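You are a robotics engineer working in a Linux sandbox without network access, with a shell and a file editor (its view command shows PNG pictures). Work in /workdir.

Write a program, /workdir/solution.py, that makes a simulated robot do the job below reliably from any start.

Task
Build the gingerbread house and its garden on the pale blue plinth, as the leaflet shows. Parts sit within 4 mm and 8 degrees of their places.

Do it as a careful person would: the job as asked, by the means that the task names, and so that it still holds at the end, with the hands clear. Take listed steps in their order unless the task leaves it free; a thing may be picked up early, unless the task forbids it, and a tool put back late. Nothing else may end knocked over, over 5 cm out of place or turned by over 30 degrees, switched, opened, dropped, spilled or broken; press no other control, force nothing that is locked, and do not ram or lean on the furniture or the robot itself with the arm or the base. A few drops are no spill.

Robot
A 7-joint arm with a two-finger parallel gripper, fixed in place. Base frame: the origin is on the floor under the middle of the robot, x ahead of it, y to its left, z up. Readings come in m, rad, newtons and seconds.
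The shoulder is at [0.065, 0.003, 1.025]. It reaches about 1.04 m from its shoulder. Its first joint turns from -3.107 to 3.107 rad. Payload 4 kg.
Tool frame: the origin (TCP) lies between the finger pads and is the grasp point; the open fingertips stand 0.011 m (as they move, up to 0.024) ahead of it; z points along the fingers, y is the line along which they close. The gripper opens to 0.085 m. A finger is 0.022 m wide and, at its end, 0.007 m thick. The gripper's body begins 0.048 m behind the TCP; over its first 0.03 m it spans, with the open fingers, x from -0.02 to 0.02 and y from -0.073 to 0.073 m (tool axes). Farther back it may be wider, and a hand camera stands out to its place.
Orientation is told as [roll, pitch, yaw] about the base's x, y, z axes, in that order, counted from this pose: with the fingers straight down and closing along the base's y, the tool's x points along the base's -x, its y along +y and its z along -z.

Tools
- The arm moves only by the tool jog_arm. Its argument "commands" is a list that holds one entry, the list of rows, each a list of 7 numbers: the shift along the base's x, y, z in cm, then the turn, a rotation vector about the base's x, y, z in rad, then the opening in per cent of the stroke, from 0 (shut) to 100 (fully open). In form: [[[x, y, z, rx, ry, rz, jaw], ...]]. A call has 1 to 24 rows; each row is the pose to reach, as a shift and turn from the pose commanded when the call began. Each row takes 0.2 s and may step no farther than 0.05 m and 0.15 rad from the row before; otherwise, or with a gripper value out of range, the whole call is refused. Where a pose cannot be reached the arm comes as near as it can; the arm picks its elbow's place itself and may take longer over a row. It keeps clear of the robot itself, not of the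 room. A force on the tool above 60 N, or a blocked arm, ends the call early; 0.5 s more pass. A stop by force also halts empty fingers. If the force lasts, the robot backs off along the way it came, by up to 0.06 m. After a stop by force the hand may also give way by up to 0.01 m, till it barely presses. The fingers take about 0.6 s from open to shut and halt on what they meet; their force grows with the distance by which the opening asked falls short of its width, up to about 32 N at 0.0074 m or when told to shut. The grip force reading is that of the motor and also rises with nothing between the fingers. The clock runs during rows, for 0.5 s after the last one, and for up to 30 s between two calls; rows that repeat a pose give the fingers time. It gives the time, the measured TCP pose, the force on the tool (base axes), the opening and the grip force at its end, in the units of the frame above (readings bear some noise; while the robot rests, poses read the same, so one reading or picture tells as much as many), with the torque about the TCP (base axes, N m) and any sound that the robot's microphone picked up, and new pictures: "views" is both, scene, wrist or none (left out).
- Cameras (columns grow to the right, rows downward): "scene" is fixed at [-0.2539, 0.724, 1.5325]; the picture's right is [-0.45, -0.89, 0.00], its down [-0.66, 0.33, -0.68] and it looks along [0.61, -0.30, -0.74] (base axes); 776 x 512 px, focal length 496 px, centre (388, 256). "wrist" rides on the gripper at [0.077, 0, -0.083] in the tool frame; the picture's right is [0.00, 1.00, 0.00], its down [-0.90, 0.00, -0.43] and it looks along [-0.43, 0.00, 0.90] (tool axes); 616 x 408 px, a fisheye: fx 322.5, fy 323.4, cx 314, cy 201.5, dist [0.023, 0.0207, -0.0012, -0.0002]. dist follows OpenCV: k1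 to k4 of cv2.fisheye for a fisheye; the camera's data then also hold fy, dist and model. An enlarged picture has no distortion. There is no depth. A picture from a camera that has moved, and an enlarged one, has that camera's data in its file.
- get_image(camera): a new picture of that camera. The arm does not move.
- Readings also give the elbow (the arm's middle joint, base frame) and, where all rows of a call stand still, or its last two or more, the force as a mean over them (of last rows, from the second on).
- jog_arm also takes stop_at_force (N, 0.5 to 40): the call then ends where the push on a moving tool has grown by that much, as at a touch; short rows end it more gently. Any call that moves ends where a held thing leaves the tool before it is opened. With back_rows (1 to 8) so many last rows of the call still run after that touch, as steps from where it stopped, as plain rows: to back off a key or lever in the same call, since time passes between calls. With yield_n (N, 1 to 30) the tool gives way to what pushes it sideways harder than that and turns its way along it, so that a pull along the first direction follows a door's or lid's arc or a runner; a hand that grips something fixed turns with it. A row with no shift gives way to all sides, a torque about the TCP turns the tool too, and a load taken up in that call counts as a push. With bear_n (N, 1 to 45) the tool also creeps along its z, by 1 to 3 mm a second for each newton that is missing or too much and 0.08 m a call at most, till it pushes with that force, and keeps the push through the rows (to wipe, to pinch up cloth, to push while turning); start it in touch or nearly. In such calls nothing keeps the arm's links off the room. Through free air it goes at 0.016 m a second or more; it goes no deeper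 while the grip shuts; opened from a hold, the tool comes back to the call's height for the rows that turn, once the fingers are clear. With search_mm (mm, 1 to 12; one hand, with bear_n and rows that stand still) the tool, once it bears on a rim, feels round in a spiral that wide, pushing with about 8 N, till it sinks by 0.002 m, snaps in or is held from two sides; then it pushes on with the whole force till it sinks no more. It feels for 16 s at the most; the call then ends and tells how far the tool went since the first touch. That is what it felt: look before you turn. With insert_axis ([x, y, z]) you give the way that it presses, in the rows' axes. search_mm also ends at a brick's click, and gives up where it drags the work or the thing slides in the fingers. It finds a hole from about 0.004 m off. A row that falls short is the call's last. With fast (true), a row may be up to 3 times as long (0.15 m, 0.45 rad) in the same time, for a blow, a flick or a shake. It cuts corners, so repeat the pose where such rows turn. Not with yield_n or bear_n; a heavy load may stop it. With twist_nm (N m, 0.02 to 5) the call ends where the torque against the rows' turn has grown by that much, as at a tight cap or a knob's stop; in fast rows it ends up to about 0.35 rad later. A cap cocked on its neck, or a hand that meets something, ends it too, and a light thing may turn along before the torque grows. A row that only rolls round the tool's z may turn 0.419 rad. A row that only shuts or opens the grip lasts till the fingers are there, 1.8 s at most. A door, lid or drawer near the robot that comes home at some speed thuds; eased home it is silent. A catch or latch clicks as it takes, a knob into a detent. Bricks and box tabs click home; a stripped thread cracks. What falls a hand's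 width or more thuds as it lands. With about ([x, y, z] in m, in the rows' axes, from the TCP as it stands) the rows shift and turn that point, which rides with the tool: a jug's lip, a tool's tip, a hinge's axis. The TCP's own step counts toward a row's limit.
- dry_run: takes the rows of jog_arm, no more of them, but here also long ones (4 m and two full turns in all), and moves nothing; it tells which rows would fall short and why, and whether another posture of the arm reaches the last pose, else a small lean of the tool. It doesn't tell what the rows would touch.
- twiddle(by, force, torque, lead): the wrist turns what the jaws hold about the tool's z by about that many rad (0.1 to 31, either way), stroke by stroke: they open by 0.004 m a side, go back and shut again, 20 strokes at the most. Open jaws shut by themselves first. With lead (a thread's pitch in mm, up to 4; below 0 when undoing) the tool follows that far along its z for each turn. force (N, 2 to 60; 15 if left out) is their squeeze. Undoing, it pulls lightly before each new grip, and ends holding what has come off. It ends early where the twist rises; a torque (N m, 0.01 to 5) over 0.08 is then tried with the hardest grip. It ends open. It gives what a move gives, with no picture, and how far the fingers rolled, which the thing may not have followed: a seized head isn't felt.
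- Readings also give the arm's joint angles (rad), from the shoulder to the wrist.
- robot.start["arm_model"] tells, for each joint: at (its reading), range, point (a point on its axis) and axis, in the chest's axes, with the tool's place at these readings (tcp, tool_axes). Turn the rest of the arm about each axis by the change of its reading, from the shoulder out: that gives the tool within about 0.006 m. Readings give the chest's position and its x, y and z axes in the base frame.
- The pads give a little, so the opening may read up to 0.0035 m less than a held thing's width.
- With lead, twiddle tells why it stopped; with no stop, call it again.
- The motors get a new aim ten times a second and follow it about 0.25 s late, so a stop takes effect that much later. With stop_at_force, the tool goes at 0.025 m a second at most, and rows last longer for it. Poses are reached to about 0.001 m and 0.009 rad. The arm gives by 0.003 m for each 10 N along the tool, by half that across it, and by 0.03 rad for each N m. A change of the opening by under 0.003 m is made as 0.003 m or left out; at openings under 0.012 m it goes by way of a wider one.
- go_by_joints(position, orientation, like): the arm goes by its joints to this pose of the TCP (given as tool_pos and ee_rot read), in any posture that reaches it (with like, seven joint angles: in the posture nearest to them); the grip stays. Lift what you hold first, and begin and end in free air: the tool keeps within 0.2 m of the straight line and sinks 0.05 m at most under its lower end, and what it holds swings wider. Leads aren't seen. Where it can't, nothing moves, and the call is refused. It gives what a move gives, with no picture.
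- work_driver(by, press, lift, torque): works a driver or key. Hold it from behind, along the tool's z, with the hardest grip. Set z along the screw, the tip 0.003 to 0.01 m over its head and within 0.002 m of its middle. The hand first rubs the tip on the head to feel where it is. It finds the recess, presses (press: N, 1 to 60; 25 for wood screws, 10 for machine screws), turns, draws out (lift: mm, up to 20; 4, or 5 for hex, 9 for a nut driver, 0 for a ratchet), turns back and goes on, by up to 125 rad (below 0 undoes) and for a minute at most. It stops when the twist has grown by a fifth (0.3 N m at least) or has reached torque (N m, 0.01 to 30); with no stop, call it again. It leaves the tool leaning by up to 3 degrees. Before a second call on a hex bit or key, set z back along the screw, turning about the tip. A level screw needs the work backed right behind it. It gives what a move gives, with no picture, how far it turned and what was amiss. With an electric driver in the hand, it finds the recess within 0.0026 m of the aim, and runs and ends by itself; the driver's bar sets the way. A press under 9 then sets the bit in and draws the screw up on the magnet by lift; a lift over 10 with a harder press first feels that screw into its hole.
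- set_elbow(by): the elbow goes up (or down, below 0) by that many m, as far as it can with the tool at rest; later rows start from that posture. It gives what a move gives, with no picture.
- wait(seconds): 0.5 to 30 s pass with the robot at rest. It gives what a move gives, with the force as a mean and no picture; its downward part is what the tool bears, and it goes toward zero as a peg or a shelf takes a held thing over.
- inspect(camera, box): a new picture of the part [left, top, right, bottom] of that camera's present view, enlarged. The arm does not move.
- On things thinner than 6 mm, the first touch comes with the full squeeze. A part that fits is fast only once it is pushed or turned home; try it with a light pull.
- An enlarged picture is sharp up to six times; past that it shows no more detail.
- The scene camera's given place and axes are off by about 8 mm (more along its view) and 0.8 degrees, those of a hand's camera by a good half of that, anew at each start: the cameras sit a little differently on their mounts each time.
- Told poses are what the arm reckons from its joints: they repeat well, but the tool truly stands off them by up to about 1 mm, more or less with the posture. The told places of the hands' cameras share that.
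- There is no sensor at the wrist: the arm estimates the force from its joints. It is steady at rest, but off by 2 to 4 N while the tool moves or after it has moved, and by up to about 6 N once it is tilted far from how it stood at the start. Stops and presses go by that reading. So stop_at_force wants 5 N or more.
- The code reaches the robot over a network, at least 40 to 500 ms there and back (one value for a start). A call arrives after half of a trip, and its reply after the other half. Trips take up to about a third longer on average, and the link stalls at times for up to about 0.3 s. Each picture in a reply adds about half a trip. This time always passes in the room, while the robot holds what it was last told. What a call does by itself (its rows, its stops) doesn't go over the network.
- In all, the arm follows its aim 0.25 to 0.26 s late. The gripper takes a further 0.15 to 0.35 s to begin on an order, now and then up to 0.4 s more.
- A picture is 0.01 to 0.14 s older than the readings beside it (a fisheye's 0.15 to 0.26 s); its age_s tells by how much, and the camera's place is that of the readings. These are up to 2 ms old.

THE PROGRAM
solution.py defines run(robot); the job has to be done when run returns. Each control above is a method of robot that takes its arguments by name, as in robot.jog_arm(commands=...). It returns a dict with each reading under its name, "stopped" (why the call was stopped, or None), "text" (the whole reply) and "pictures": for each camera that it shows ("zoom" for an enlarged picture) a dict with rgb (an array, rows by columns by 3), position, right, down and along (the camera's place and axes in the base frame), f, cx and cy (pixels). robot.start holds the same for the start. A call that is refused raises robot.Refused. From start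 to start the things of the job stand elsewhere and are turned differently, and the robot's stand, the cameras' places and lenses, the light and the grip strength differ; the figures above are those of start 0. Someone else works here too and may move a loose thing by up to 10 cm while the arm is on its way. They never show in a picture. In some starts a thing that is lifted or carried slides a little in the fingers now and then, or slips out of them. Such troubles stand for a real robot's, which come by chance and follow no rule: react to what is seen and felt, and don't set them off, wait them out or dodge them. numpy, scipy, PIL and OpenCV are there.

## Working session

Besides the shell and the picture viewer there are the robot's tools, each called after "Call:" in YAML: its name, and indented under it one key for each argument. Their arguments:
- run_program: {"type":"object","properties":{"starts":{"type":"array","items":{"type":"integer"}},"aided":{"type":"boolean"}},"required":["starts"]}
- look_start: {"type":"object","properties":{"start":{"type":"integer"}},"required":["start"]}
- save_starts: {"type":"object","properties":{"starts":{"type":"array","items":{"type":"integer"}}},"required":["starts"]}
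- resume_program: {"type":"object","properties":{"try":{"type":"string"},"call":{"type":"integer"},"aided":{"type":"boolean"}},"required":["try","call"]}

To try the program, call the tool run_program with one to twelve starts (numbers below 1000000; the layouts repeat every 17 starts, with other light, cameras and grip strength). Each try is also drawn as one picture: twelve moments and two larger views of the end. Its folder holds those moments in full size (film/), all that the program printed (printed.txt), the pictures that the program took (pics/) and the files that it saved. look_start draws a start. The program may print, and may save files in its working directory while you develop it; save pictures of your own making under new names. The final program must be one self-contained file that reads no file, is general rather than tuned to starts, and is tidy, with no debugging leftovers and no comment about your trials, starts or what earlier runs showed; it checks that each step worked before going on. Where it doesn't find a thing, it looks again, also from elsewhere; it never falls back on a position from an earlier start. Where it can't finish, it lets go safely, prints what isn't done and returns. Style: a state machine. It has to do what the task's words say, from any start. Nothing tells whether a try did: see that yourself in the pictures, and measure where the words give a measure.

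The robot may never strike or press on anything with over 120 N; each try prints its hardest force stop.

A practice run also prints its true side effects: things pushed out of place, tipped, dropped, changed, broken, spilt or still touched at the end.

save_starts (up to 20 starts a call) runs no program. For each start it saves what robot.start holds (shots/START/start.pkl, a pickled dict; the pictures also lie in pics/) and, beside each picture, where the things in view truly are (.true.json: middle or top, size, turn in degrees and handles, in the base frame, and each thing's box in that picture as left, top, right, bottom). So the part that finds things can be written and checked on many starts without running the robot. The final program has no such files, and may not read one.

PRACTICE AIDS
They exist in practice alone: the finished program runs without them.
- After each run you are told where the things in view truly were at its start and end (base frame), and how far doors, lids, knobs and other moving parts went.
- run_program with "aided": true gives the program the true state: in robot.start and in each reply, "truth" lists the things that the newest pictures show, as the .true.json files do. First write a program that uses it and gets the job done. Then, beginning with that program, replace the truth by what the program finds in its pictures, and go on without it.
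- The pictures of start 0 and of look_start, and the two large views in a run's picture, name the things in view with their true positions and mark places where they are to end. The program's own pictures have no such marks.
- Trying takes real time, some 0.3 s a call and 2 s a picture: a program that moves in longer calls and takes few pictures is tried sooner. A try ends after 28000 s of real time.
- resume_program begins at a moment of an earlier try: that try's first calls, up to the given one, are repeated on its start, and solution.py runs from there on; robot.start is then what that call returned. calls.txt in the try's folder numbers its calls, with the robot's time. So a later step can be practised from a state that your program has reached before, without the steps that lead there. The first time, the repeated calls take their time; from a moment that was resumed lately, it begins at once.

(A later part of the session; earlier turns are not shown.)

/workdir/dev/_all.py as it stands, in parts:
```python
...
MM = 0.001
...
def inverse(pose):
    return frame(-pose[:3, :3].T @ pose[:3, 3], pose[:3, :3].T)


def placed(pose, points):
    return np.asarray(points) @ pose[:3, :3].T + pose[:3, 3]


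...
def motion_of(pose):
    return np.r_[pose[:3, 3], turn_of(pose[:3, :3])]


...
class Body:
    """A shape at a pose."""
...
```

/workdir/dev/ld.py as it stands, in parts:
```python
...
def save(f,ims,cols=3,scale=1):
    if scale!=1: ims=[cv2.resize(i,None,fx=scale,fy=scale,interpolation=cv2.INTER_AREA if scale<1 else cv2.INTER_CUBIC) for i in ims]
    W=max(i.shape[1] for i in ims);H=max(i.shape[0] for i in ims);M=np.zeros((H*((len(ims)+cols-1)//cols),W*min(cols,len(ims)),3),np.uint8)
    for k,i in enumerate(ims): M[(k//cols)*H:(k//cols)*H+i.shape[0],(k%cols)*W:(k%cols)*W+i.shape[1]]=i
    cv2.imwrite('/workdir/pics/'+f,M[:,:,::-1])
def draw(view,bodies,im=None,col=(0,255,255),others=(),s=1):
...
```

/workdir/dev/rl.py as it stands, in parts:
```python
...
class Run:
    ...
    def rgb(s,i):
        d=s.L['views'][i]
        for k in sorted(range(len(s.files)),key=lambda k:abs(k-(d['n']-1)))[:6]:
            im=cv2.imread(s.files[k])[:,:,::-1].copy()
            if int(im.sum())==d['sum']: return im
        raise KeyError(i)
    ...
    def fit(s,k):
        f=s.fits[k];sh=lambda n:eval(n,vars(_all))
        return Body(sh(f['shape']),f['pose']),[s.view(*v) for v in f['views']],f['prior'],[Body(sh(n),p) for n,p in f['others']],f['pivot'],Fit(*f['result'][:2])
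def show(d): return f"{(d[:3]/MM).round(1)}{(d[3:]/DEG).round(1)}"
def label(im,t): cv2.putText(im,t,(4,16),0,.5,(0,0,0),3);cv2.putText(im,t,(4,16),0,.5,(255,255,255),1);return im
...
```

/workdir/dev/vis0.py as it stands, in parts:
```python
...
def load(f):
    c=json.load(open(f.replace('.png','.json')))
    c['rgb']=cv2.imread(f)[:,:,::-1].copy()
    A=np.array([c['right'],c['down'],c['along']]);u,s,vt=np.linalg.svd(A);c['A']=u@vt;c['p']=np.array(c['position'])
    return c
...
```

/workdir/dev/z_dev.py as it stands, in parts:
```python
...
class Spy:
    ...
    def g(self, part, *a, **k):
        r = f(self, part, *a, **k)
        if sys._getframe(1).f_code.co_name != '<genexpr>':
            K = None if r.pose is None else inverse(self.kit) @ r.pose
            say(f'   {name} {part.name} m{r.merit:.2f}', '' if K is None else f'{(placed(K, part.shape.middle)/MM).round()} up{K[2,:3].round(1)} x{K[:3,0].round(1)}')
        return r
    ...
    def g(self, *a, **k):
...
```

View /workdir/runs/048_start127/film.png

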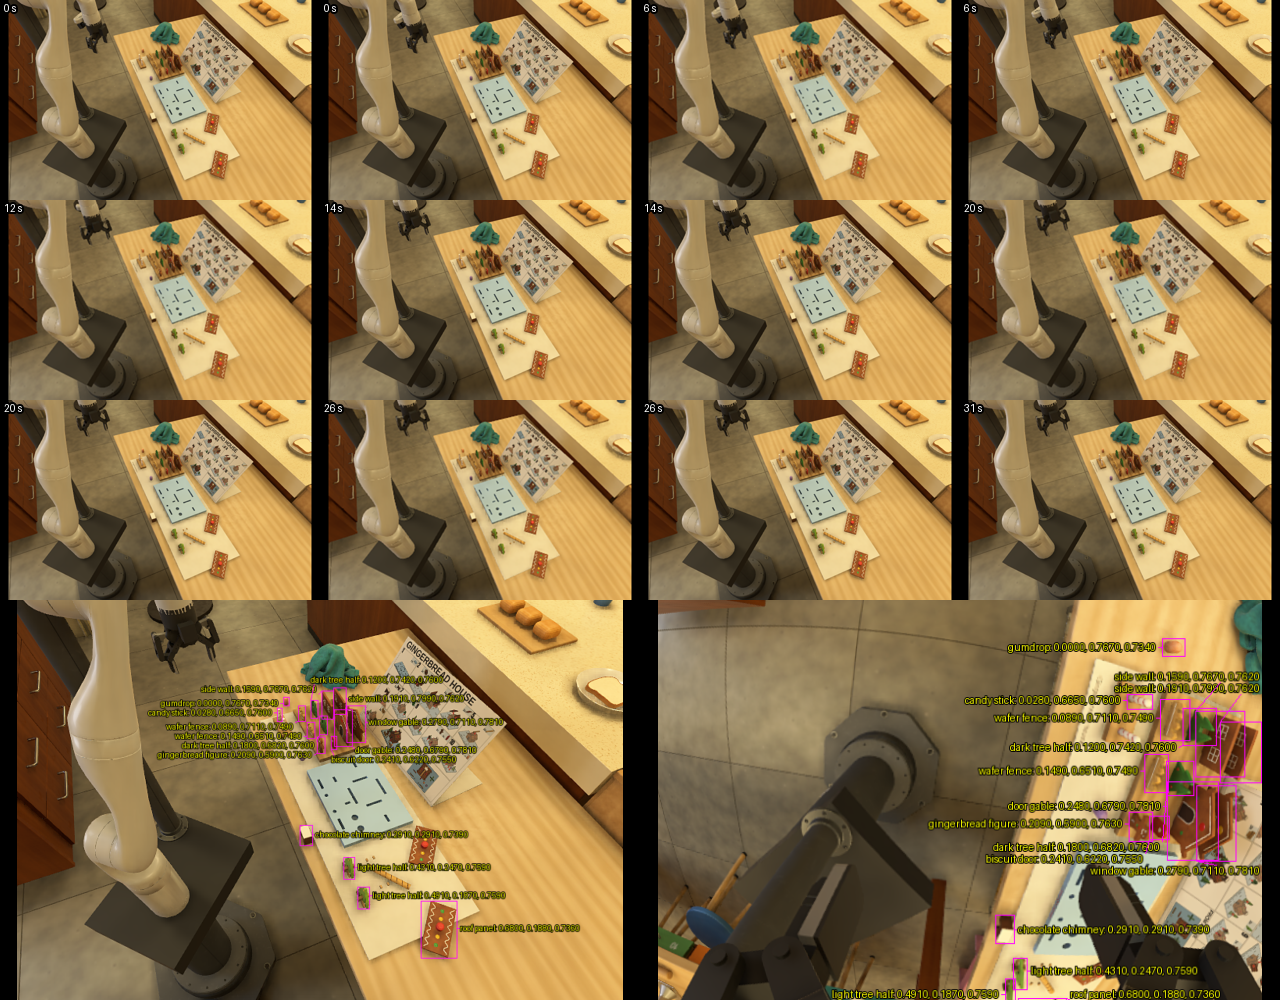

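```bash
cd /workdir && python - <<'E'
import pickle,glob,numpy as np,json,math
np.set_printoptions(suppress=True,linewidth=200)
seen=set()
for f in sorted(glob.glob('runs/04[48]*/log.pkl')+glob.glob('runs/036*/log.pkl')):
    s=pickle.load(open(f,'rb'))['start'];n=f.split('start')[1].split('/')[0]
    sh=np.array(s['chest position'])+[*s['arm_model']['point'][0][:2],0];t=np.array(s['tool_pos'])
    ref=open(f.replace('log.pkl','log.txt')).read().split('survey')[0].count('REFUSED')
    print(n,'sh',sh.round(2),'tool',t.round(2),'head',round(math.degrees(math.atan2(*(t-sh)[1::-1]))),'scene',np.round(s['pictures']['scene']['position'],2),'j',np.round(s['joint angles'],1),ref)
E
```

```text
66 sh [0.06 0.   1.02] tool [0.24 0.36 1.05] head 63 scene [ 0.75 -0.41  1.89] j [ 1.1  0.2 -0.   1.6  0.   1.3  2. ] 0
82 sh [ 0.06 -0.    1.03] tool [0.27 0.37 1.07] head 61 scene [ 0.16 -0.5   1.54] j [ 1.1  0.3 -0.   1.5  0.   1.4  2.1] 0
83 sh [0.06 0.   1.02] tool [0.48 0.25 1.01] head 31 scene [ 0.74 -0.58  1.75] j [ 0.3  0.5 -0.4  1.4  0.2  1.3  2.4] 0
86 sh [0.06 0.   1.02] tool [0.12 0.44 0.99] head 82 scene [ 0.36 -0.41  1.37] j [ 1.4  0.4 -0.1  1.6  0.   1.2  1.7] 0
87 sh [0.06 0.   1.02] tool [0.44 0.16 1.04] head 23 scene [-0.44  0.54  1.36] j [-0.2  0.4 -0.9  1.6  0.3  1.3  2.5] 0
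88 sh [0.06 0.   1.02] tool [0.49 0.1  1.07] head 13 scene [-0.39  0.48  1.54] j [-0.4  0.5 -1.1  1.4  0.5  1.5  2.5] 0
89 sh [0.06 0.   1.02] tool [0.16 0.46 1.02] head 78 scene [ 0.46 -0.13  1.65] j [ 1.3  0.4 -0.   1.4  0.   1.3  1.8] 0
90 sh [ 0.06 -0.    1.02] tool [0.45 0.1  1.07] head 14 scene [0.36 0.86 1.49] j [-0.6  0.5 -1.3  1.5  0.5  1.5  2.4] 0
91 sh [0.06 0.   1.02] tool [0.28 0.36 1.05] head 59 scene [ 0.81 -0.74  1.68] j [ 1.   0.3 -0.   1.5  0.   1.3  2.1] 0
97 sh [0.06 0.   1.02] tool [0.46 0.29 1.02] head 36 scene [-0.12  1.07  1.57] j [ 0.5  0.5 -0.2  1.3  0.1  1.3  2.4] 0
100 sh [0.06 0.   1.02] tool [0.54 0.08 1.  ] head 9 scene [-0.34  0.47  1.48] j [-0.4  0.6 -1.   1.4  0.5  1.4  2.6] 0
101 sh [ 0.06 -0.    1.02] tool [0.18 0.38 1.03] head 72 scene [-0.53  0.36  1.34] j [ 1.3  0.2 -0.   1.6  0.   1.3  1.9] 0
102 sh [0.06 0.   1.02] tool [ 0.46 -0.03  1.06] head -4 scene [-0.33  0.51  1.53] j [ 2.1 -0.8  1.4  1.6  0.8  1.7  2.4] 0
103 sh [0.06 0.   1.02] tool [0.22 0.4  1.06] head 68 scene [-0.39  0.54  1.49] j [ 1.2  0.3 -0.   1.5  0.   1.4  2. ] 0
104 sh [0.06 0.   1.02] tool [0.5  0.22 0.99] head 27 scene [-0.32  0.56  1.52] j [ 0.1  0.5 -0.6  1.4  0.3  1.3  2.4] 0
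92 sh [0.06 0.   1.02] tool [0.31 0.34 1.05] head 53 scene [-0.4   0.77  1.46] j [ 0.9  0.3 -0.   1.5  0.   1.3  2.2] 0
93 sh [0.06 0.   1.02] tool [0.05 0.44 1.07] head 91 scene [ 0.57 -0.51  1.81] j [ 1.6  0.3 -0.   1.4  0.   1.4  1.6] 0
94 sh [0.06 0.   1.02] tool [0.41 0.2  1.  ] head 29 scene [ 0.48 -0.5   1.51] j [ 0.1  0.3 -0.6  1.7  0.2  1.2  2.4] 0
95 sh [0.06 0.   1.02] tool [ 0.5  -0.02  1.  ] head -3 scene [-0.37  0.46  1.43] j [-0.7  0.6 -1.   1.5  0.5  1.3  2.7] 0
96 sh [ 0.06 -0.    1.02] tool [0.26 0.38 1.07] head 63 scene [ 0.74 -0.71  1.62] j [ 1.1  0.3 -0.   1.4 -0.   1.4  2.1] 0
98 sh [0.06 0.   1.02] tool [0.48 0.26 0.99] head 31 scene [-0.21  0.36  1.65] j [ 0.3  0.5 -0.4  1.4  0.2  1.3  2.4] 0
99 sh [ 0.06 -0.    1.02] tool [0.42 0.14 1.06] head 22 scene [-0.01  0.7   1.53] j [-0.4  0.3 -1.   1.6  0.3  1.4  2.5] 0
117 sh [0.06 0.   1.02] tool [0.24 0.39 1.04] head 66 scene [ 0.6  -0.7   1.67] j [ 1.1  0.3 -0.   1.5  0.   1.3  2. ] 0
118 sh [0.06 0.   1.02] tool [0.27 0.44 1.  ] head 64 scene [-0.61  0.57  1.78] j [ 1.1  0.5 -0.1  1.4  0.   1.3  2. ] 0
119 sh [ 0.06 -0.    1.02] tool [0.46 0.03 1.03] head 5 scene [-0.3   0.82  1.42] j [-0.7  0.4 -1.1  1.6  0.4  1.3  2.6] 0
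120 sh [0.06 0.   1.02] tool [0.28 0.37 1.  ] head 60 scene [-0.58  0.39  1.82] j [ 1.   0.3 -0.   1.6  0.   1.2  2.1] 0
121 sh [0.06 0.   1.02] tool [0.32 0.31 0.99] head 50 scene [-0.37  0.35  1.48] j [ 0.9  0.3  0.   1.7 -0.   1.1  2.3] 0
122 sh [ 0.06 -0.    1.02] tool [0.34 0.31 1.02] head 49 scene [-0.5   0.75  1.84] j [ 0.8  0.3 -0.   1.6  0.   1.3  2.3] 0
123 sh [ 0.06 -0.    1.02] tool [0.29 0.36 1.01] head 57 scene [-0.6   0.53  1.85] j [ 1.   0.3 -0.   1.6  0.   1.2  2.1] 0
124 sh [0.06 0.   1.02] tool [0.45 0.2  0.99] head 27 scene [0.12 0.88 1.38] j [ 0.   0.5 -0.7  1.6  0.3  1.2  2.4] 0
125 sh [0.06 0.   1.02] tool [0.42 0.12 1.06] head 18 scene [-0.44  0.51  1.5 ] j [-0.5  0.3 -1.   1.6  0.3  1.4  2.6] 0
126 sh [0.06 0.   1.02] tool [0.5  0.2  0.99] head 24 scene [-0.33  0.74  1.55] j [ 0.   0.6 -0.7  1.4  0.3  1.3  2.4] 0
127 sh [0.06 0.   1.02] tool [-0.07  0.45  0.99] head 106 scene [ 0.53 -0.17  1.65] j [ 1.6  0.4 -0.3  1.5  0.1  1.2  1.2] 40
128 sh [0.06 0.   1.02] tool [ 0.52 -0.15  1.  ] head -18 scene [-0.57  0.44  1.78] j [ 0.1  0.5  0.7  1.4 -0.3  1.3 -2.5] 0
```

```bash
cd /workdir && grep -v PLINTH runs/048_start118/log.txt | awk '/choose right roof panel/{f=1} f' | cut -c1-170 | head -60
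```

```text
[338 t522 c71] choose right roof panel w27.1 g0.0 F[-1. -0.  3.] off[-0.6 -0.   0.8][ 0.4  0.2 -0.3] done=True
[338 t522 c71] examine ridge roll w27.1 g0.0 F[-1. -0.  3.] 
   fit96 examine ROLL m0.45 d[-1.  -1.1  2.3][ 8.5 -0.3  0.1]
   at_rest ridge roll m0.48 [-176. -401.  -13.] up[-0.  0.  1.] x[ 0. -1. -0.]
   seatings ridge roll 0.00+ [0. 0. 0.][0. 0. 0.]
[344 t533 c72] reach ridge roll w27.1 g0.1 F[-2. -1.  1.] 
   fit97 sight_part ROLL m0.34 d[ 0.1  0.2 -0.1][-0.  -0.2 -0.9]
[350 t556 c80] grip  w27.1 g0.0 F[-2.  0.  4.] plan 4.7 g0.0 pk1.9 z[ 0.  0. -1.] x[ 0. -1. -0.] -> z[ 0. -0. -1.] x[ 1.  0. -0.] r2 True
   fit98 sight_part ROLL m0.28 d[-0.  -1.1 -0.1][ 0.  -0.2  0.9]
   ask 12.9 -> 13.1/0.6
   ask 12.9 -> 12.9/0.5
   STOPPED jog_arm stopped in row 3: the held thing left the tool; the commanded pose is  [0.496, 0.03, 0.751] [-1.4, 0.3, 4.1] 0.0103 0.0
[362 t574 c80] let_go  w10.8 g0.0 F[-1.  0.  4.] 
[364 t578 c80] choose ridge roll w26.9 g0.0 F[-1. -1.  2.] off[-206.8 -400.9 -112. ][ -0.3  -0.3 -89.3] done=False
[364 t578 c80] examine ridge roll w26.9 g0.0 F[-1. -1.  2.] 
   fit99 examine ROLL m0.17 d[-0.4 -2.4  0.3][ 0.4  0.5 -1.2]
   at_rest ridge roll m0.18 [-179. -401.  -15.] up[ 0. -0.  1.] x[0. 1. 0.]
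   seatings ridge roll 0.00+ [0. 0. 0.][0. 0. 0.]
[372 t589 c81] search ridge roll w26.9 g0.1 F[-2.  1.  1.] 
   at_rest ridge roll m0.05 [-245. -551.  -16.] up[ 0. -0.  1.] x[1.  0.3 0. ]
   at_rest ridge roll m0.23 [-177. -402.  -14.] up[-0. -0.  1.] x[ 0.1  1.  -0. ]
   at_rest ridge roll m0.03 [-331. -462.  -15.] up[-0.  0.  1.] x[-0.9 -0.4 -0. ]
   at_rest ridge roll m0.00 
   at_rest ridge roll m0.02 [-317. -574.  -15.] up[-0.  0.  1.] x[-0.7  0.7 -0. ]
   locate ridge roll m0.20 [-177. -402.  -14.] up[-0. -0.  1.] x[ 0.1  1.  -0. ]
   seatings ridge roll 0.00+ [0. 0. 0.][0. 0. 0.]
   at_rest ridge roll m0.26 [-226. -611.  -16.] up[-0. -0.  1.] x[ 0.  1. -0.]
   at_rest ridge roll m0.35 [-177. -400.  -15.] up[-0. -0.  1.] x[ 0.1  1.  -0. ]
   at_rest ridge roll m0.13 [ 57. 257.  -1.] up[ 0. -0.  1.] x[-0.  1.  0.]
   at_rest ridge roll m0.09 [ 53. 345.   9.] up[-0.1 -0.   1. ] x[ 0.1  1.  -0.1]
   at_rest ridge roll m0.04 [ 61. 173.   6.] up[0. 0. 1.] x[-1. -0.  0.]
   locate ridge roll m0.26 [-226. -611.  -16.] up[-0. -0.  1.] x[ 0.  1. -0.]
   seatings ridge roll 0.01+ [-0.   1.1  1.6][-0.1 -1.8  0.6]
[423 t678 c85] examine ridge roll w26.9 g0.1 F[-1. -0.  1.] 
   fit100 examine ROLL m0.13 d[-12.2 -16.7   3.8][-4.   4.6  1.5]
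   at_rest ridge roll m0.14 [-210. -607.  -16.] up[0. 0. 1.] x[ 0. -1.  0.]
   seatings ridge roll 0.00+ [0. 0. 0.][0. 0. 0.]
[433 t702 c86] search ridge roll w26.9 g0.0 F[-2.  0.  2.] 
   at_rest ridge roll m0.03 [-296. -605.  -15.] up[-0.  0.  1.] x[-1. -0. -0.]
   at_rest ridge roll m0.04 [-358. -722.  -16.] up[0. 0. 1.] x[-0.4 -0.9  0. ]
   at_rest ridge roll m0.01 [-343. -574.  -16.] up[0. 0. 1.] x[-0.9  0.5  0. ]
   at_rest ridge roll m0.03 [-236. -576.  -16.] up[-0. -0.  1.] x[ 0.5  0.9 -0. ]
   at_rest ridge roll m0.03 [-246. -705.  -16.] up[-0.  0.  1.] x[-0.7 -0.7 -0. ]
   locate ridge roll m0.04 [-358. -722.  -16.] up[0. 0. 1.] x[-0.4 -0.9  0. ]
   seatings ridge roll 0.00+ [0. 0. 0.][0. 0. 0.]
   at_rest ridge roll m0.21 [-223. -617.  -15.] up[-0. -0.  1.] x[-0.  1. -0.]
   at_rest ridge roll m0.36 [-178. -400.  -15.] up[-0.  0.  1.] x[-0. -1. -0.]
   at_rest ridge roll m0.08 [ 71. 312.   7.] up[0. 0. 1.] x[-0.5 -0.8  0. ]
   at_rest ridge roll m0.08 [ 91. 225.   8.] up[-0. -0.  1.] x[ 0.2  1.  -0. ]
   at_rest ridge roll m0.06 [ 77. 389.   7.] up[0. 0. 1.] x[-0.5  0.9  0. ]
   locate ridge roll m0.20 [-223. -617.  -15.] up[-0. -0.  1.] x[-0.  1. -0.]
   seatings ridge roll 0.00+ [-0.1  0.8  0.9][-0.2 -2.5 -2.8]
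[482 t788 c90] examine ridge roll w26.9 g0.1 F[-3.  2.  1.] 
   fit101 examine ROLL m0.00 d[-0. -0. -0.][0. 0. 0.]
   at_rest ridge roll m0.01 [-227. -605.  -16.] up[ 0. -0.  1.] x[ 0.9 -0.5  0. ]
   seatings ridge roll 0.00+ [0. 0. 0.][0. 0. 0.]
[491 t811 c91] search ridge roll w26.9 g0.1 F[-1. -1.  2.] 
   at_rest ridge roll m0.04 [-306. -737.  -15.] up[ 0. -0.  1.] x[ 1. -0.  0.]
   at_rest ridge roll m0.07 [-231. -574.  -15.] up[0. 0. 1.] x[ 0. -1.  0.]
   at_rest ridge roll m0.01 [-336. -589.  -16.] up[0. 0. 1.] x[ 0. -1.  0.]
```

```bash
cd /workdir/dev && python - <<'E'
from rl import *
R=Run('048_start118');ims=[]
for k in (96,97,98,99):
    b,V,prior,O,pv,r=R.fit(k)
    for v in V:
        im=v.rgb.copy()
        if k in(97,98): im=draw(v,[Body(b.shape,r.pose)],im,(0,255,255),O)
        sc=500/max(im.shape[:2]);ims.append(label(cv2.resize(im,None,fx=sc,fy=sc,interpolation=cv2.INTER_AREA),f'{k} {R.fits[k]["who"]} q{r.quality:.2f}'))
    print(k,(placed(inverse(R.kit)@r.pose,[0,0,0])/MM).round(1),show(motion_of(inverse(R.kit)@r.pose)))
save('m.png',ims,3)
E
sed -n 350,364p ../runs/048_start118/calls.txt; grep -h -A0 "ask 1[0-3]\.[0-9] ->" ../runs/04[48]*/log.txt ../runs/036*/log.txt | sed 's/   ask //' | tr '\n' ';' | cut -c1-1800
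```

```text
96 [-175.8 -400.9  -12.9] [-175.8 -400.9  -12.9][ 6.6  6.8 90.6]
97 [-175.6 -401.   -12.9] [-175.6 -401.   -12.9][ -0.1  -0.1 -90.2]
98 [-176.8 -400.9  -13. ] [-176.8 -400.9  -13. ][ -0.3  -0.3 -89.3]
99 [-179.2 -400.6  -12.7] [-179.2 -400.6  -12.7][  0.4  -0.2 -90.6]
350 555.8 s jog_arm
351 556.8 s jog_arm
352 557.0 s inspect
353 559.1 s jog_arm
354 560.7 s jog_arm
355 562.3 s jog_arm
356 564.0 s jog_arm
357 565.8 s jog_arm
358 567.4 s jog_arm
359 569.2 s jog_arm
360 570.9 s jog_arm
361 573.0 s jog_arm
362 574.4 s jog_arm
363 576.2 s jog_arm
364 578.4 s jog_arm
13.1 -> 13.7/0.5;12.9 -> 13.3/0.5;12.9 -> 13.3/0.9;--;13.1 -> 13.7/0.8;12.9 -> 12.7/1.0;--;13.0 -> 12.7/0.3;--;13.1 -> 13.6/0.8;12.9 -> 13.3/1.0;--;13.1 -> 13.6/0.8;12.9 -> 12.8/1.3;--;13.1 -> 13.6/0.7;12.9 -> 14.0/1.6;--;13.1 -> 13.7/0.7;12.9 -> 13.3/1.2;--;12.9 -> 12.7/1.0;--;13.1 -> 13.5/0.8;12.9 -> 12.7/0.7;12.9 -> 13.5/0.7;--;13.1 -> 13.6/0.4;12.9 -> 13.6/1.5;--;13.1 -> 13.6/0.3;12.9 -> 12.7/1.0;--;13.1 -> 13.6/0.9;--;13.1 -> 13.2/0.4;12.9 -> 13.6/0.8;--;13.1 -> 13.5/0.6;12.9 -> 13.2/1.2;--;12.9 -> 13.1/0.6;12.9 -> 12.9/0.5;--;12.9 -> 12.9/0.3;12.9 -> 13.1/0.7;--;12.9 -> 13.1/0.4;12.9 -> 13.6/1.1;--;12.9 -> 13.6/0.3;12.9 -> 12.9/1.4;--;12.9 -> 12.4/0.4;--;10.6 -> 7.6/1.1;--;10.6 -> 9.9/6.0;--;10.6 -> 10.8/0.7;--;13.1 -> 12.9/0.9;--;13.1 -> 12.9/0.7;12.9 -> 13.1/0.9;--;10.6 -> 11.3/0.8;--;13.1 -> 13.1/0.5;12.9 -> 13.1/0.3;10.6 -> 11.3/1.4;--;10.6 -> 10.8/0.3;--;13.1 -> 13.6/0.3;12.9 -> 12.9/1.4;--;10.6 -> 10.8/0.3;--;12.9 -> 12.9/0.3;10.6 -> 7.6/0.8;--;13.1 -> 13.6/0.3;12.9 -> 13.6/0.3;12.9 -> 12.9/0.5;12.9 -> 13.1/0.9;--;13.1 -> 12.9/1.2;--;13.1 -> 13.1/0.3;12.9 -> 13.1/0.8;--;13.1 -> 13.1/0.3;12.9 -> 13.1/0.4;10.6 -> 11.3/1.8;--;13.1 -> 13.1/0.7;12.9 -> 13.6/0.7;12.9 -> 13.6/0.3;12.9 -> 12.9/0.7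;--;13.1 -> 13.6/0.5;12.9 -> 12.9/0.5;12.9 -> 13.1/1.0;--;12.9 -> 13.1/0.3;12.9 -> 13.1/1.0;--;13.1 -> 13.1/0.4;12.9 -> 13.1/0.7;10.6 -> 11.3/1.7;--;12.9 -> 13.6/0.6;12.9 -> 12.9/0.4;12.9 -> 12.9/0.7;--;13.1 -> 12.9/0.4;12.9 -> 13.1/0.8;--;13.1 -> 13.1/0.8;12.9 -> 13.1/0.3;12.9 -> 13.1/0.7;--;13.1 -> 13.1/0.3;12.9 -> 13.1/0.5;10.6 -> 11.3/2.7;--;12.9 -> 13.6/0.5;12.9 -> 12.9/0.8;--;12.9 -> 12.4/0.7;12.9 -> 12.9/0.5;12.9 -> 12.9/0.3;--;10.6 -> 9.7/7.9;--;12.9 -> 13.6/0.3;12.9 -> 12.9/1.1;--;13.1 -> 13.5/0.7;12.9 -> 12.7/1.0;--;13.1 -> 13.5/1.2;--;13.1 -> 13.7/1.4;--;13.1 -> 
```

View /workdir/pics/m.png

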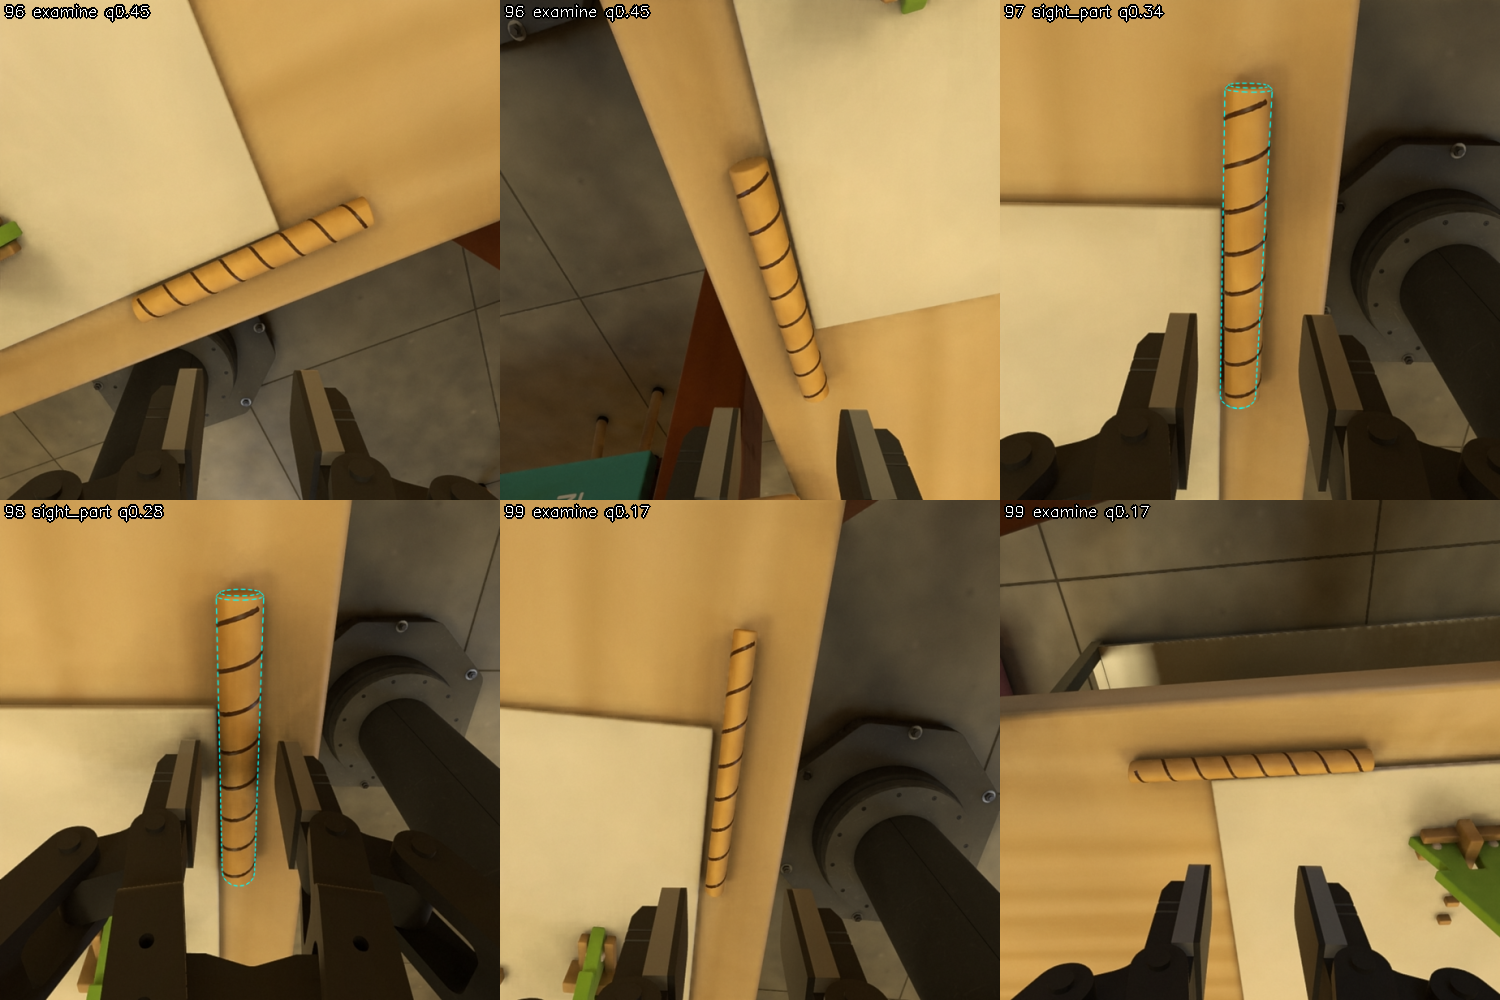

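```bash
cd /workdir && grep -v PLINTH runs/048_start118/log.txt | awk '/choose right roof panel/{f=1} f' | grep -E "\] (grip|lift|lost|let_go|choose|approach|recover|insert|check)|ask|STOP|SOUND|sight_held|sight_part" | cut -c1-125 | sed -n 9,52p; for r in 044_start101 ; do grep -v PLINTH runs/$r/log.txt | awk '/choose right roof panel/{f=1} /choose ridge/{if(f)exit} f' | cut -c1-130 | head -14; done; grep -l "ask 10.6" runs/0[34]*/log.txt
```

```text
[364 t578 c80] choose ridge roll w26.9 g0.0 F[-1. -1.  2.] off[-206.8 -400.9 -112. ][ -0.3  -0.3 -89.3] done=False
[552 t929 c95] choose ridge roll w26.9 g0.0 F[-2. -1.  2.] off[-255.  -590.3 -114.1][ -0.8  -0.8 -89.1] done=False
   fit106 sight_part ROLL m0.20 d[-0.5 -1.4  0.2][0.  0.3 0. ]
[686 t1187 c113] grip  w26.9 g0.0 F[-3. -0.  3.] plan 6.9 g1.3 pk1.7 z[ 0.   0.2 -1. ] x[0.  1.  0.2] -> z[ 0.2 -0.  -1. ] x[
   fit107 sight_part ROLL m0.19 d[0.1 0.2 0.5][ 0.   0.7 -0.1]
[697 t1204 c114] let_go  w10.8 g0.0 F[-3. -0.  3.] 
[699 t1208 c114] choose ridge roll w26.9 g0.0 F[-1.  0.  3.] off[-208.  -401.1 -113. ][-0.5  0.5 89.3] done=False
   fit111 sight_part ROLL m0.21 d[0.1 0.2 0.1][-0.  1.  0.]
[829 t1452 c131] grip  w26.9 g0.1 F[-3.  1.  3.] plan 6.5 g1.3 pk1.3 z[ 0.   0.2 -1. ] x[-0.  -1.  -0.2] -> z[ 0.2  0.  -1. ]
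   fit112 sight_part ROLL m0.16 d[ 0.3 -0.2 -0.1][ 0.  -0.1  0.1]
   ask 12.9 -> 12.9/0.3
   ask 12.9 -> 13.1/0.7
[838 t1466 c131] lift  w13.1 g0.7 F[-4. -1.  2.] 
[843 t1483 c131] approach  w12.9 g0.0 F[-2.  1.  1.] 
   fit114 sight_held ROLL m0.00 d[ 0.1 -0.1  0.1][-0.  -1.4  0.2]
[847 t1484 c132] lost  w12.9 g0.0 F[-2.  1.  1.] 
   fit116 sight_part ROLL m0.42 d[-0.3 -0.4 -0.2][-0.  -1.3 -0.2]
[915 t1617 c145] grip  w26.9 g0.0 F[-2. -0.  3.] plan 8.5 g1.3 pk3.3 z[-0.   0.2 -1. ] x[ 0.  -1.  -0.2] -> z[ 0.2  0.  -1. ]
   fit117 sight_part ROLL m0.38 d[ 0.2  0.3 -0.2][ 0.  -0.4 -0.1]
   ask 12.9 -> 13.1/0.4
   ask 12.9 -> 13.6/1.1
[922 t1627 c145] lift  w13.6 g1.1 F[-2.  0.  2.] 
[927 t1645 c145] approach  w13.1 g0.0 F[-1.  1.  2.] 
   fit119 sight_held ROLL m0.00 d[ 0.2 -0.4 -0. ][-0.  -0.8  0.5]
[931 t1646 c146] lost  w13.1 g0.1 F[-1.  1.  2.] 
   fit121 sight_part ROLL m0.41 d[-0.2 -0.4 -0.2][-0.  -1.5 -0.1]
[1000 t1781 c160] grip  w27.1 g0.1 F[-2. -1.  2.] plan 8.5 g1.3 pk3.3 z[-0.   0.2 -1. ] x[ 0.  -1.  -0.2] -> z[ 0.2  0.  -1. 
   fit122 sight_part ROLL m0.39 d[ 0.3  0.2 -0.1][-0.  -0.3 -0.2]
   ask 12.9 -> 13.6/0.3
   ask 12.9 -> 12.9/1.4
[1009 t1795 c160] lift  w12.9 g1.4 F[-2. -1.  3.] 
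[1014 t1813 c160] approach  w12.4 g0.0 F[-3.  1.  1.] 
   fit124 sight_held ROLL m0.00 d[ 0.2 -0.3 -2.1][-0.1 -0.9  0.2]
[1018 t1814 c161] lost  w12.4 g0.1 F[-2.  2.  1.] 
   fit126 sight_part ROLL m0.44 d[-1.6  1.2 -0.3][-0.1  0.3  0.1]
[1046 t1883 c174] grip  w20.5 g0.1 F[-2.  2.  3.] plan 6.0 g1.1 pk2.1 z[-0. -0. -1.] x[-0.8  0.6 -0. ] -> z[ 0. -0. -1.] x[ 1
   fit127 sight_part ROLL m0.29 d[-0.4 -0.1 -0.2][-0.   0.1  0.1]
   ask 12.9 -> 12.4/0.4
[1057 t1900 c174] let_go  w10.8 g0.1 F[-2.  2.  4.] 
[1059 t1904 c174] choose ridge roll w20.7 g0.1 F[-2.  1.  1.] off[ 60.2  85.3 -92.6][ -0.6  -0.1 143.7] done=False
   fit129 sight_part ROLL m0.36 d[ 1.1 -0.9 -0.7][ 0.1 -1.5  0.1]
[1072 t1937 c185] grip  w26.9 g0.1 F[-3. -0.  2.] plan 6.0 g1.3 pk0.8 z[-0.2  0.1 -1. ] x[ 0.8 -0.6 -0.2] -> z[ 0.2  0.  -1. 
   fit130 sight_part ROLL m0.21 d[ 0.1  0.2 -0.3][ 0.  -0.3  0.1]
   ask 10.6 -> 7.6/1.1
[404 t638 c79] choose right roof panel w27.1 g0.2 F[ 2. -2. -0.] off[-0.6  0.1 -0. ][ 0.6  0.6 -0.1] done=True
[404 t638 c79] examine ridge roll w27.1 g0.2 F[ 2. -2. -0.] 
   fit114 examine ROLL m0.40 d[-0.7 -0.9  2.1][ 1.1 -0.3 -0.2]
   at_rest ridge roll m0.40 [-176. -401.  -14.] up[-0.  0.  1.] x[-0.  1. -0.]
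   seated ridge roll m0.00 
[410 t650 c79] reach ridge roll w27.1 g0.0 F[ 1. -1. -0.] 
   fit115 sight_part ROLL m0.38 d[-0.5 -0.8  0. ][-0.  -0.1 -0.6]
[415 t669 c89] grip  w27.1 g0.0 F[ 0. -2.  0.] plan 4.5 g0.0 pk2.4 z[-0. -0. -1.] x[-0.  1. -0.] -> z[-0. -0. -1.] x[ 1. -0.  0.] 
   fit116 sight_part ROLL m0.39 d[0.1 0.5 0. ][-0.  -0.2  0.6]
   ask 13.1 -> 13.7/0.8
   ask 12.9 -> 12.7/1.0
[420 t677 c89] lift  w12.7 g1.0 F[-0. -2. -0.] 
[421 t679 c89] carry  w12.7 g0.7 F[ 0. -3.  0.] 
[422 t684 c89] approach  w12.7 g1.0 F[ 0. -2.  1.] 
runs/048_start118/log.txt
```

```bash
cd /workdir && grep -v PLINTH runs/048_start118/log.txt | awk '/choose right roof panel/{f=1} f' | grep -E "\] (lift|carry|approach|recover|insert|check)|ask 10|STOP|SOUND" | sed -E 's/ t[0-9]+ c[0-9]+//; s/F\[.*//; s/ +/ /g' | cut -c1-70 | tr '\n' ';' | cut -c1-2300; echo; python - <<'E'
import re,glob
out=[]
for f in sorted(glob.glob('runs/04[468]*/log.txt')+glob.glob('runs/036*/log.txt')):
    if '118' in f: continue
    part=None
    for l in open(f):
        m=re.match(r'\[\d+ t\d+ c\d+\] (\w+) (.*?) ?w([\d.]+) g([\d.]+)',l)
        if not m: continue
        if m.group(1)=='reach': part=m.group(2)
        if part=='ridge roll' and m.group(1) in('lift','carry','approach'): out.append(m.group(4)+('|' if m.group(1)=='approach' else ' '))
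print(''.join(out))
E
```

```text
 STOPPED jog_arm stopped in row 3: the held thing left the tool; the c;[838] lift w13.1 g0.7 ;[839] carry w12.9 g0.1 ;[843] approach w12.9 g0.0 ;[922] lift w13.6 g1.1 ;[923] carry w13.1 g0.1 ;[927] approach w13.1 g0.0 ;[1009] lift w12.9 g1.4 ;[1010] carry w12.9 g1.1 ;[1014] approach w12.4 g0.0 ; ask 10.6 -> 7.6/1.1;[1083] lift w7.6 g1.1 ; STOPPED jog_arm stopped in row 4: the held thing left the tool; the c; ask 10.6 -> 9.9/6.0;[1127] lift w9.9 g6.0 ; STOPPED jog_arm stopped in row 4: the held thing left the tool; the c; ask 10.6 -> 10.8/0.7;[1171] lift w10.8 g0.7 ;[1172] carry w10.8 g0.0 ;[1175] approach w10.3 g0.0 ;[1247] lift w12.9 g0.9 ;[1248] carry w12.4 g0.1 ;[1251] approach w12.4 g0.2 ;[1289] lift w13.1 g0.9 ;[1290] carry w12.9 g0.0 ;[1293] approach w12.9 g0.1 ; ask 10.6 -> 11.3/0.8;[1362] lift w11.3 g0.8 ;[1363] carry w10.8 g0.1 ;[1366] approach w10.8 g0.1 ; ask 10.6 -> 11.3/1.4;[1408] lift w11.3 g1.4 ; STOPPED jog_arm stopped in row 4: the held thing left the tool; the c; ask 10.6 -> 10.8/0.3;[1473] lift w12.9 g1.4 ;[1474] carry w12.9 g1.2 ;[1478] approach w12.4 g0.1 ; ask 10.6 -> 10.8/0.3; ask 10.6 -> 7.6/0.8;[1548] lift w7.6 g0.8 ; STOPPED jog_arm stopped in row 4: the held thing left the tool; the c;[1591] lift w13.1 g0.9 ;[1592] carry w12.9 g0.1 ;[1595] approach w12.9 g0.0 ;[1630] lift w12.9 g1.2 ;[1631] carry w12.9 g0.1 ;[1634] approach w12.9 g0.1 ;[1671] lift w13.1 g0.8 ;[1672] carry w12.9 g0.1 ;[1675] approach w12.9 g0.1 ; ask 10.6 -> 11.3/1.8;[1717] lift w11.3 g1.8 ; STOPPED jog_arm stopped in row 4: the held thing left the tool; the c;[1760] lift w12.9 g0.7 ;[1761] carry w12.4 g0.1 ;[1764] approach w12.4 g0.1 ;[1803] lift w13.1 g1.0 ;[1804] carry w12.9 g0.1 ;[1807] approach w12.9 g0.1 ;[1846] lift w13.1 g1.0 ;[1847] carry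 w12.9 g0.2 ;[1850] approach w12.9 g0.1 ; ask 10.6 -> 11.3/1.7;[1892] lift w11.3 g1.7 ; STOPPED jog_arm stopped in row 4: the held thing left the tool; the c;[1935] lift w12.9 g0.7 ;[1936] carry w12.9 g0.0 ;[1940] approach w12.9 g0.0 ;[1977] lift w13.1 g0.8 ;[1978] carry w12.9 g0.0 ;[1982] approach w12.9 g0.1 ;[2020] lift w13.1 g0.7 ;[2021] carry w13.1 g0.0 ;[2025] approach w13.1 g0.1 ; ask 10.6 -> 11.3/2.7;[2067] lift w11.3 g2.7 ; STOPPED jog_arm stopped in row 4: the held thing left the tool; the c;[2108] lift w12.9 g0.8 ;[

0.9 0.8 1.2|1.3 1.3 1.0|0.9 1.4 0.8|1.1 0.7 1.5|1.1 1.0 0.8|1.3 0.9 0.9|0.9 0.8 1.2|1.3 0.7 0.5|1.0 0.8 1.1|1.2 1.0 0.4|0.9 0.6 0.6|1.0 0.7 1.0|1.0 1.0 1.4|1.3 1.1 0.9|1.6 1.0 1.1|1.2 0.9 0.8|1.0 1.2 0.8|0.7 0.3 0.8|1.5 1.6 1.0|1.0 0.2 0.8|0.9 1.3 1.4|0.8 1.3 1.2|1.2 0.8 0.8|1.2 1.2 0.9|1.0 1.1 1.5|1.2 0.8 1.1|1.4 0.8 1.2|1.2 1.5 2.2|1.2 0.6 1.3|1.3 1.4 1.5|1.0 1.3 1.3|0.9 1.0 0.6|1.3 1.0 1.0|
```

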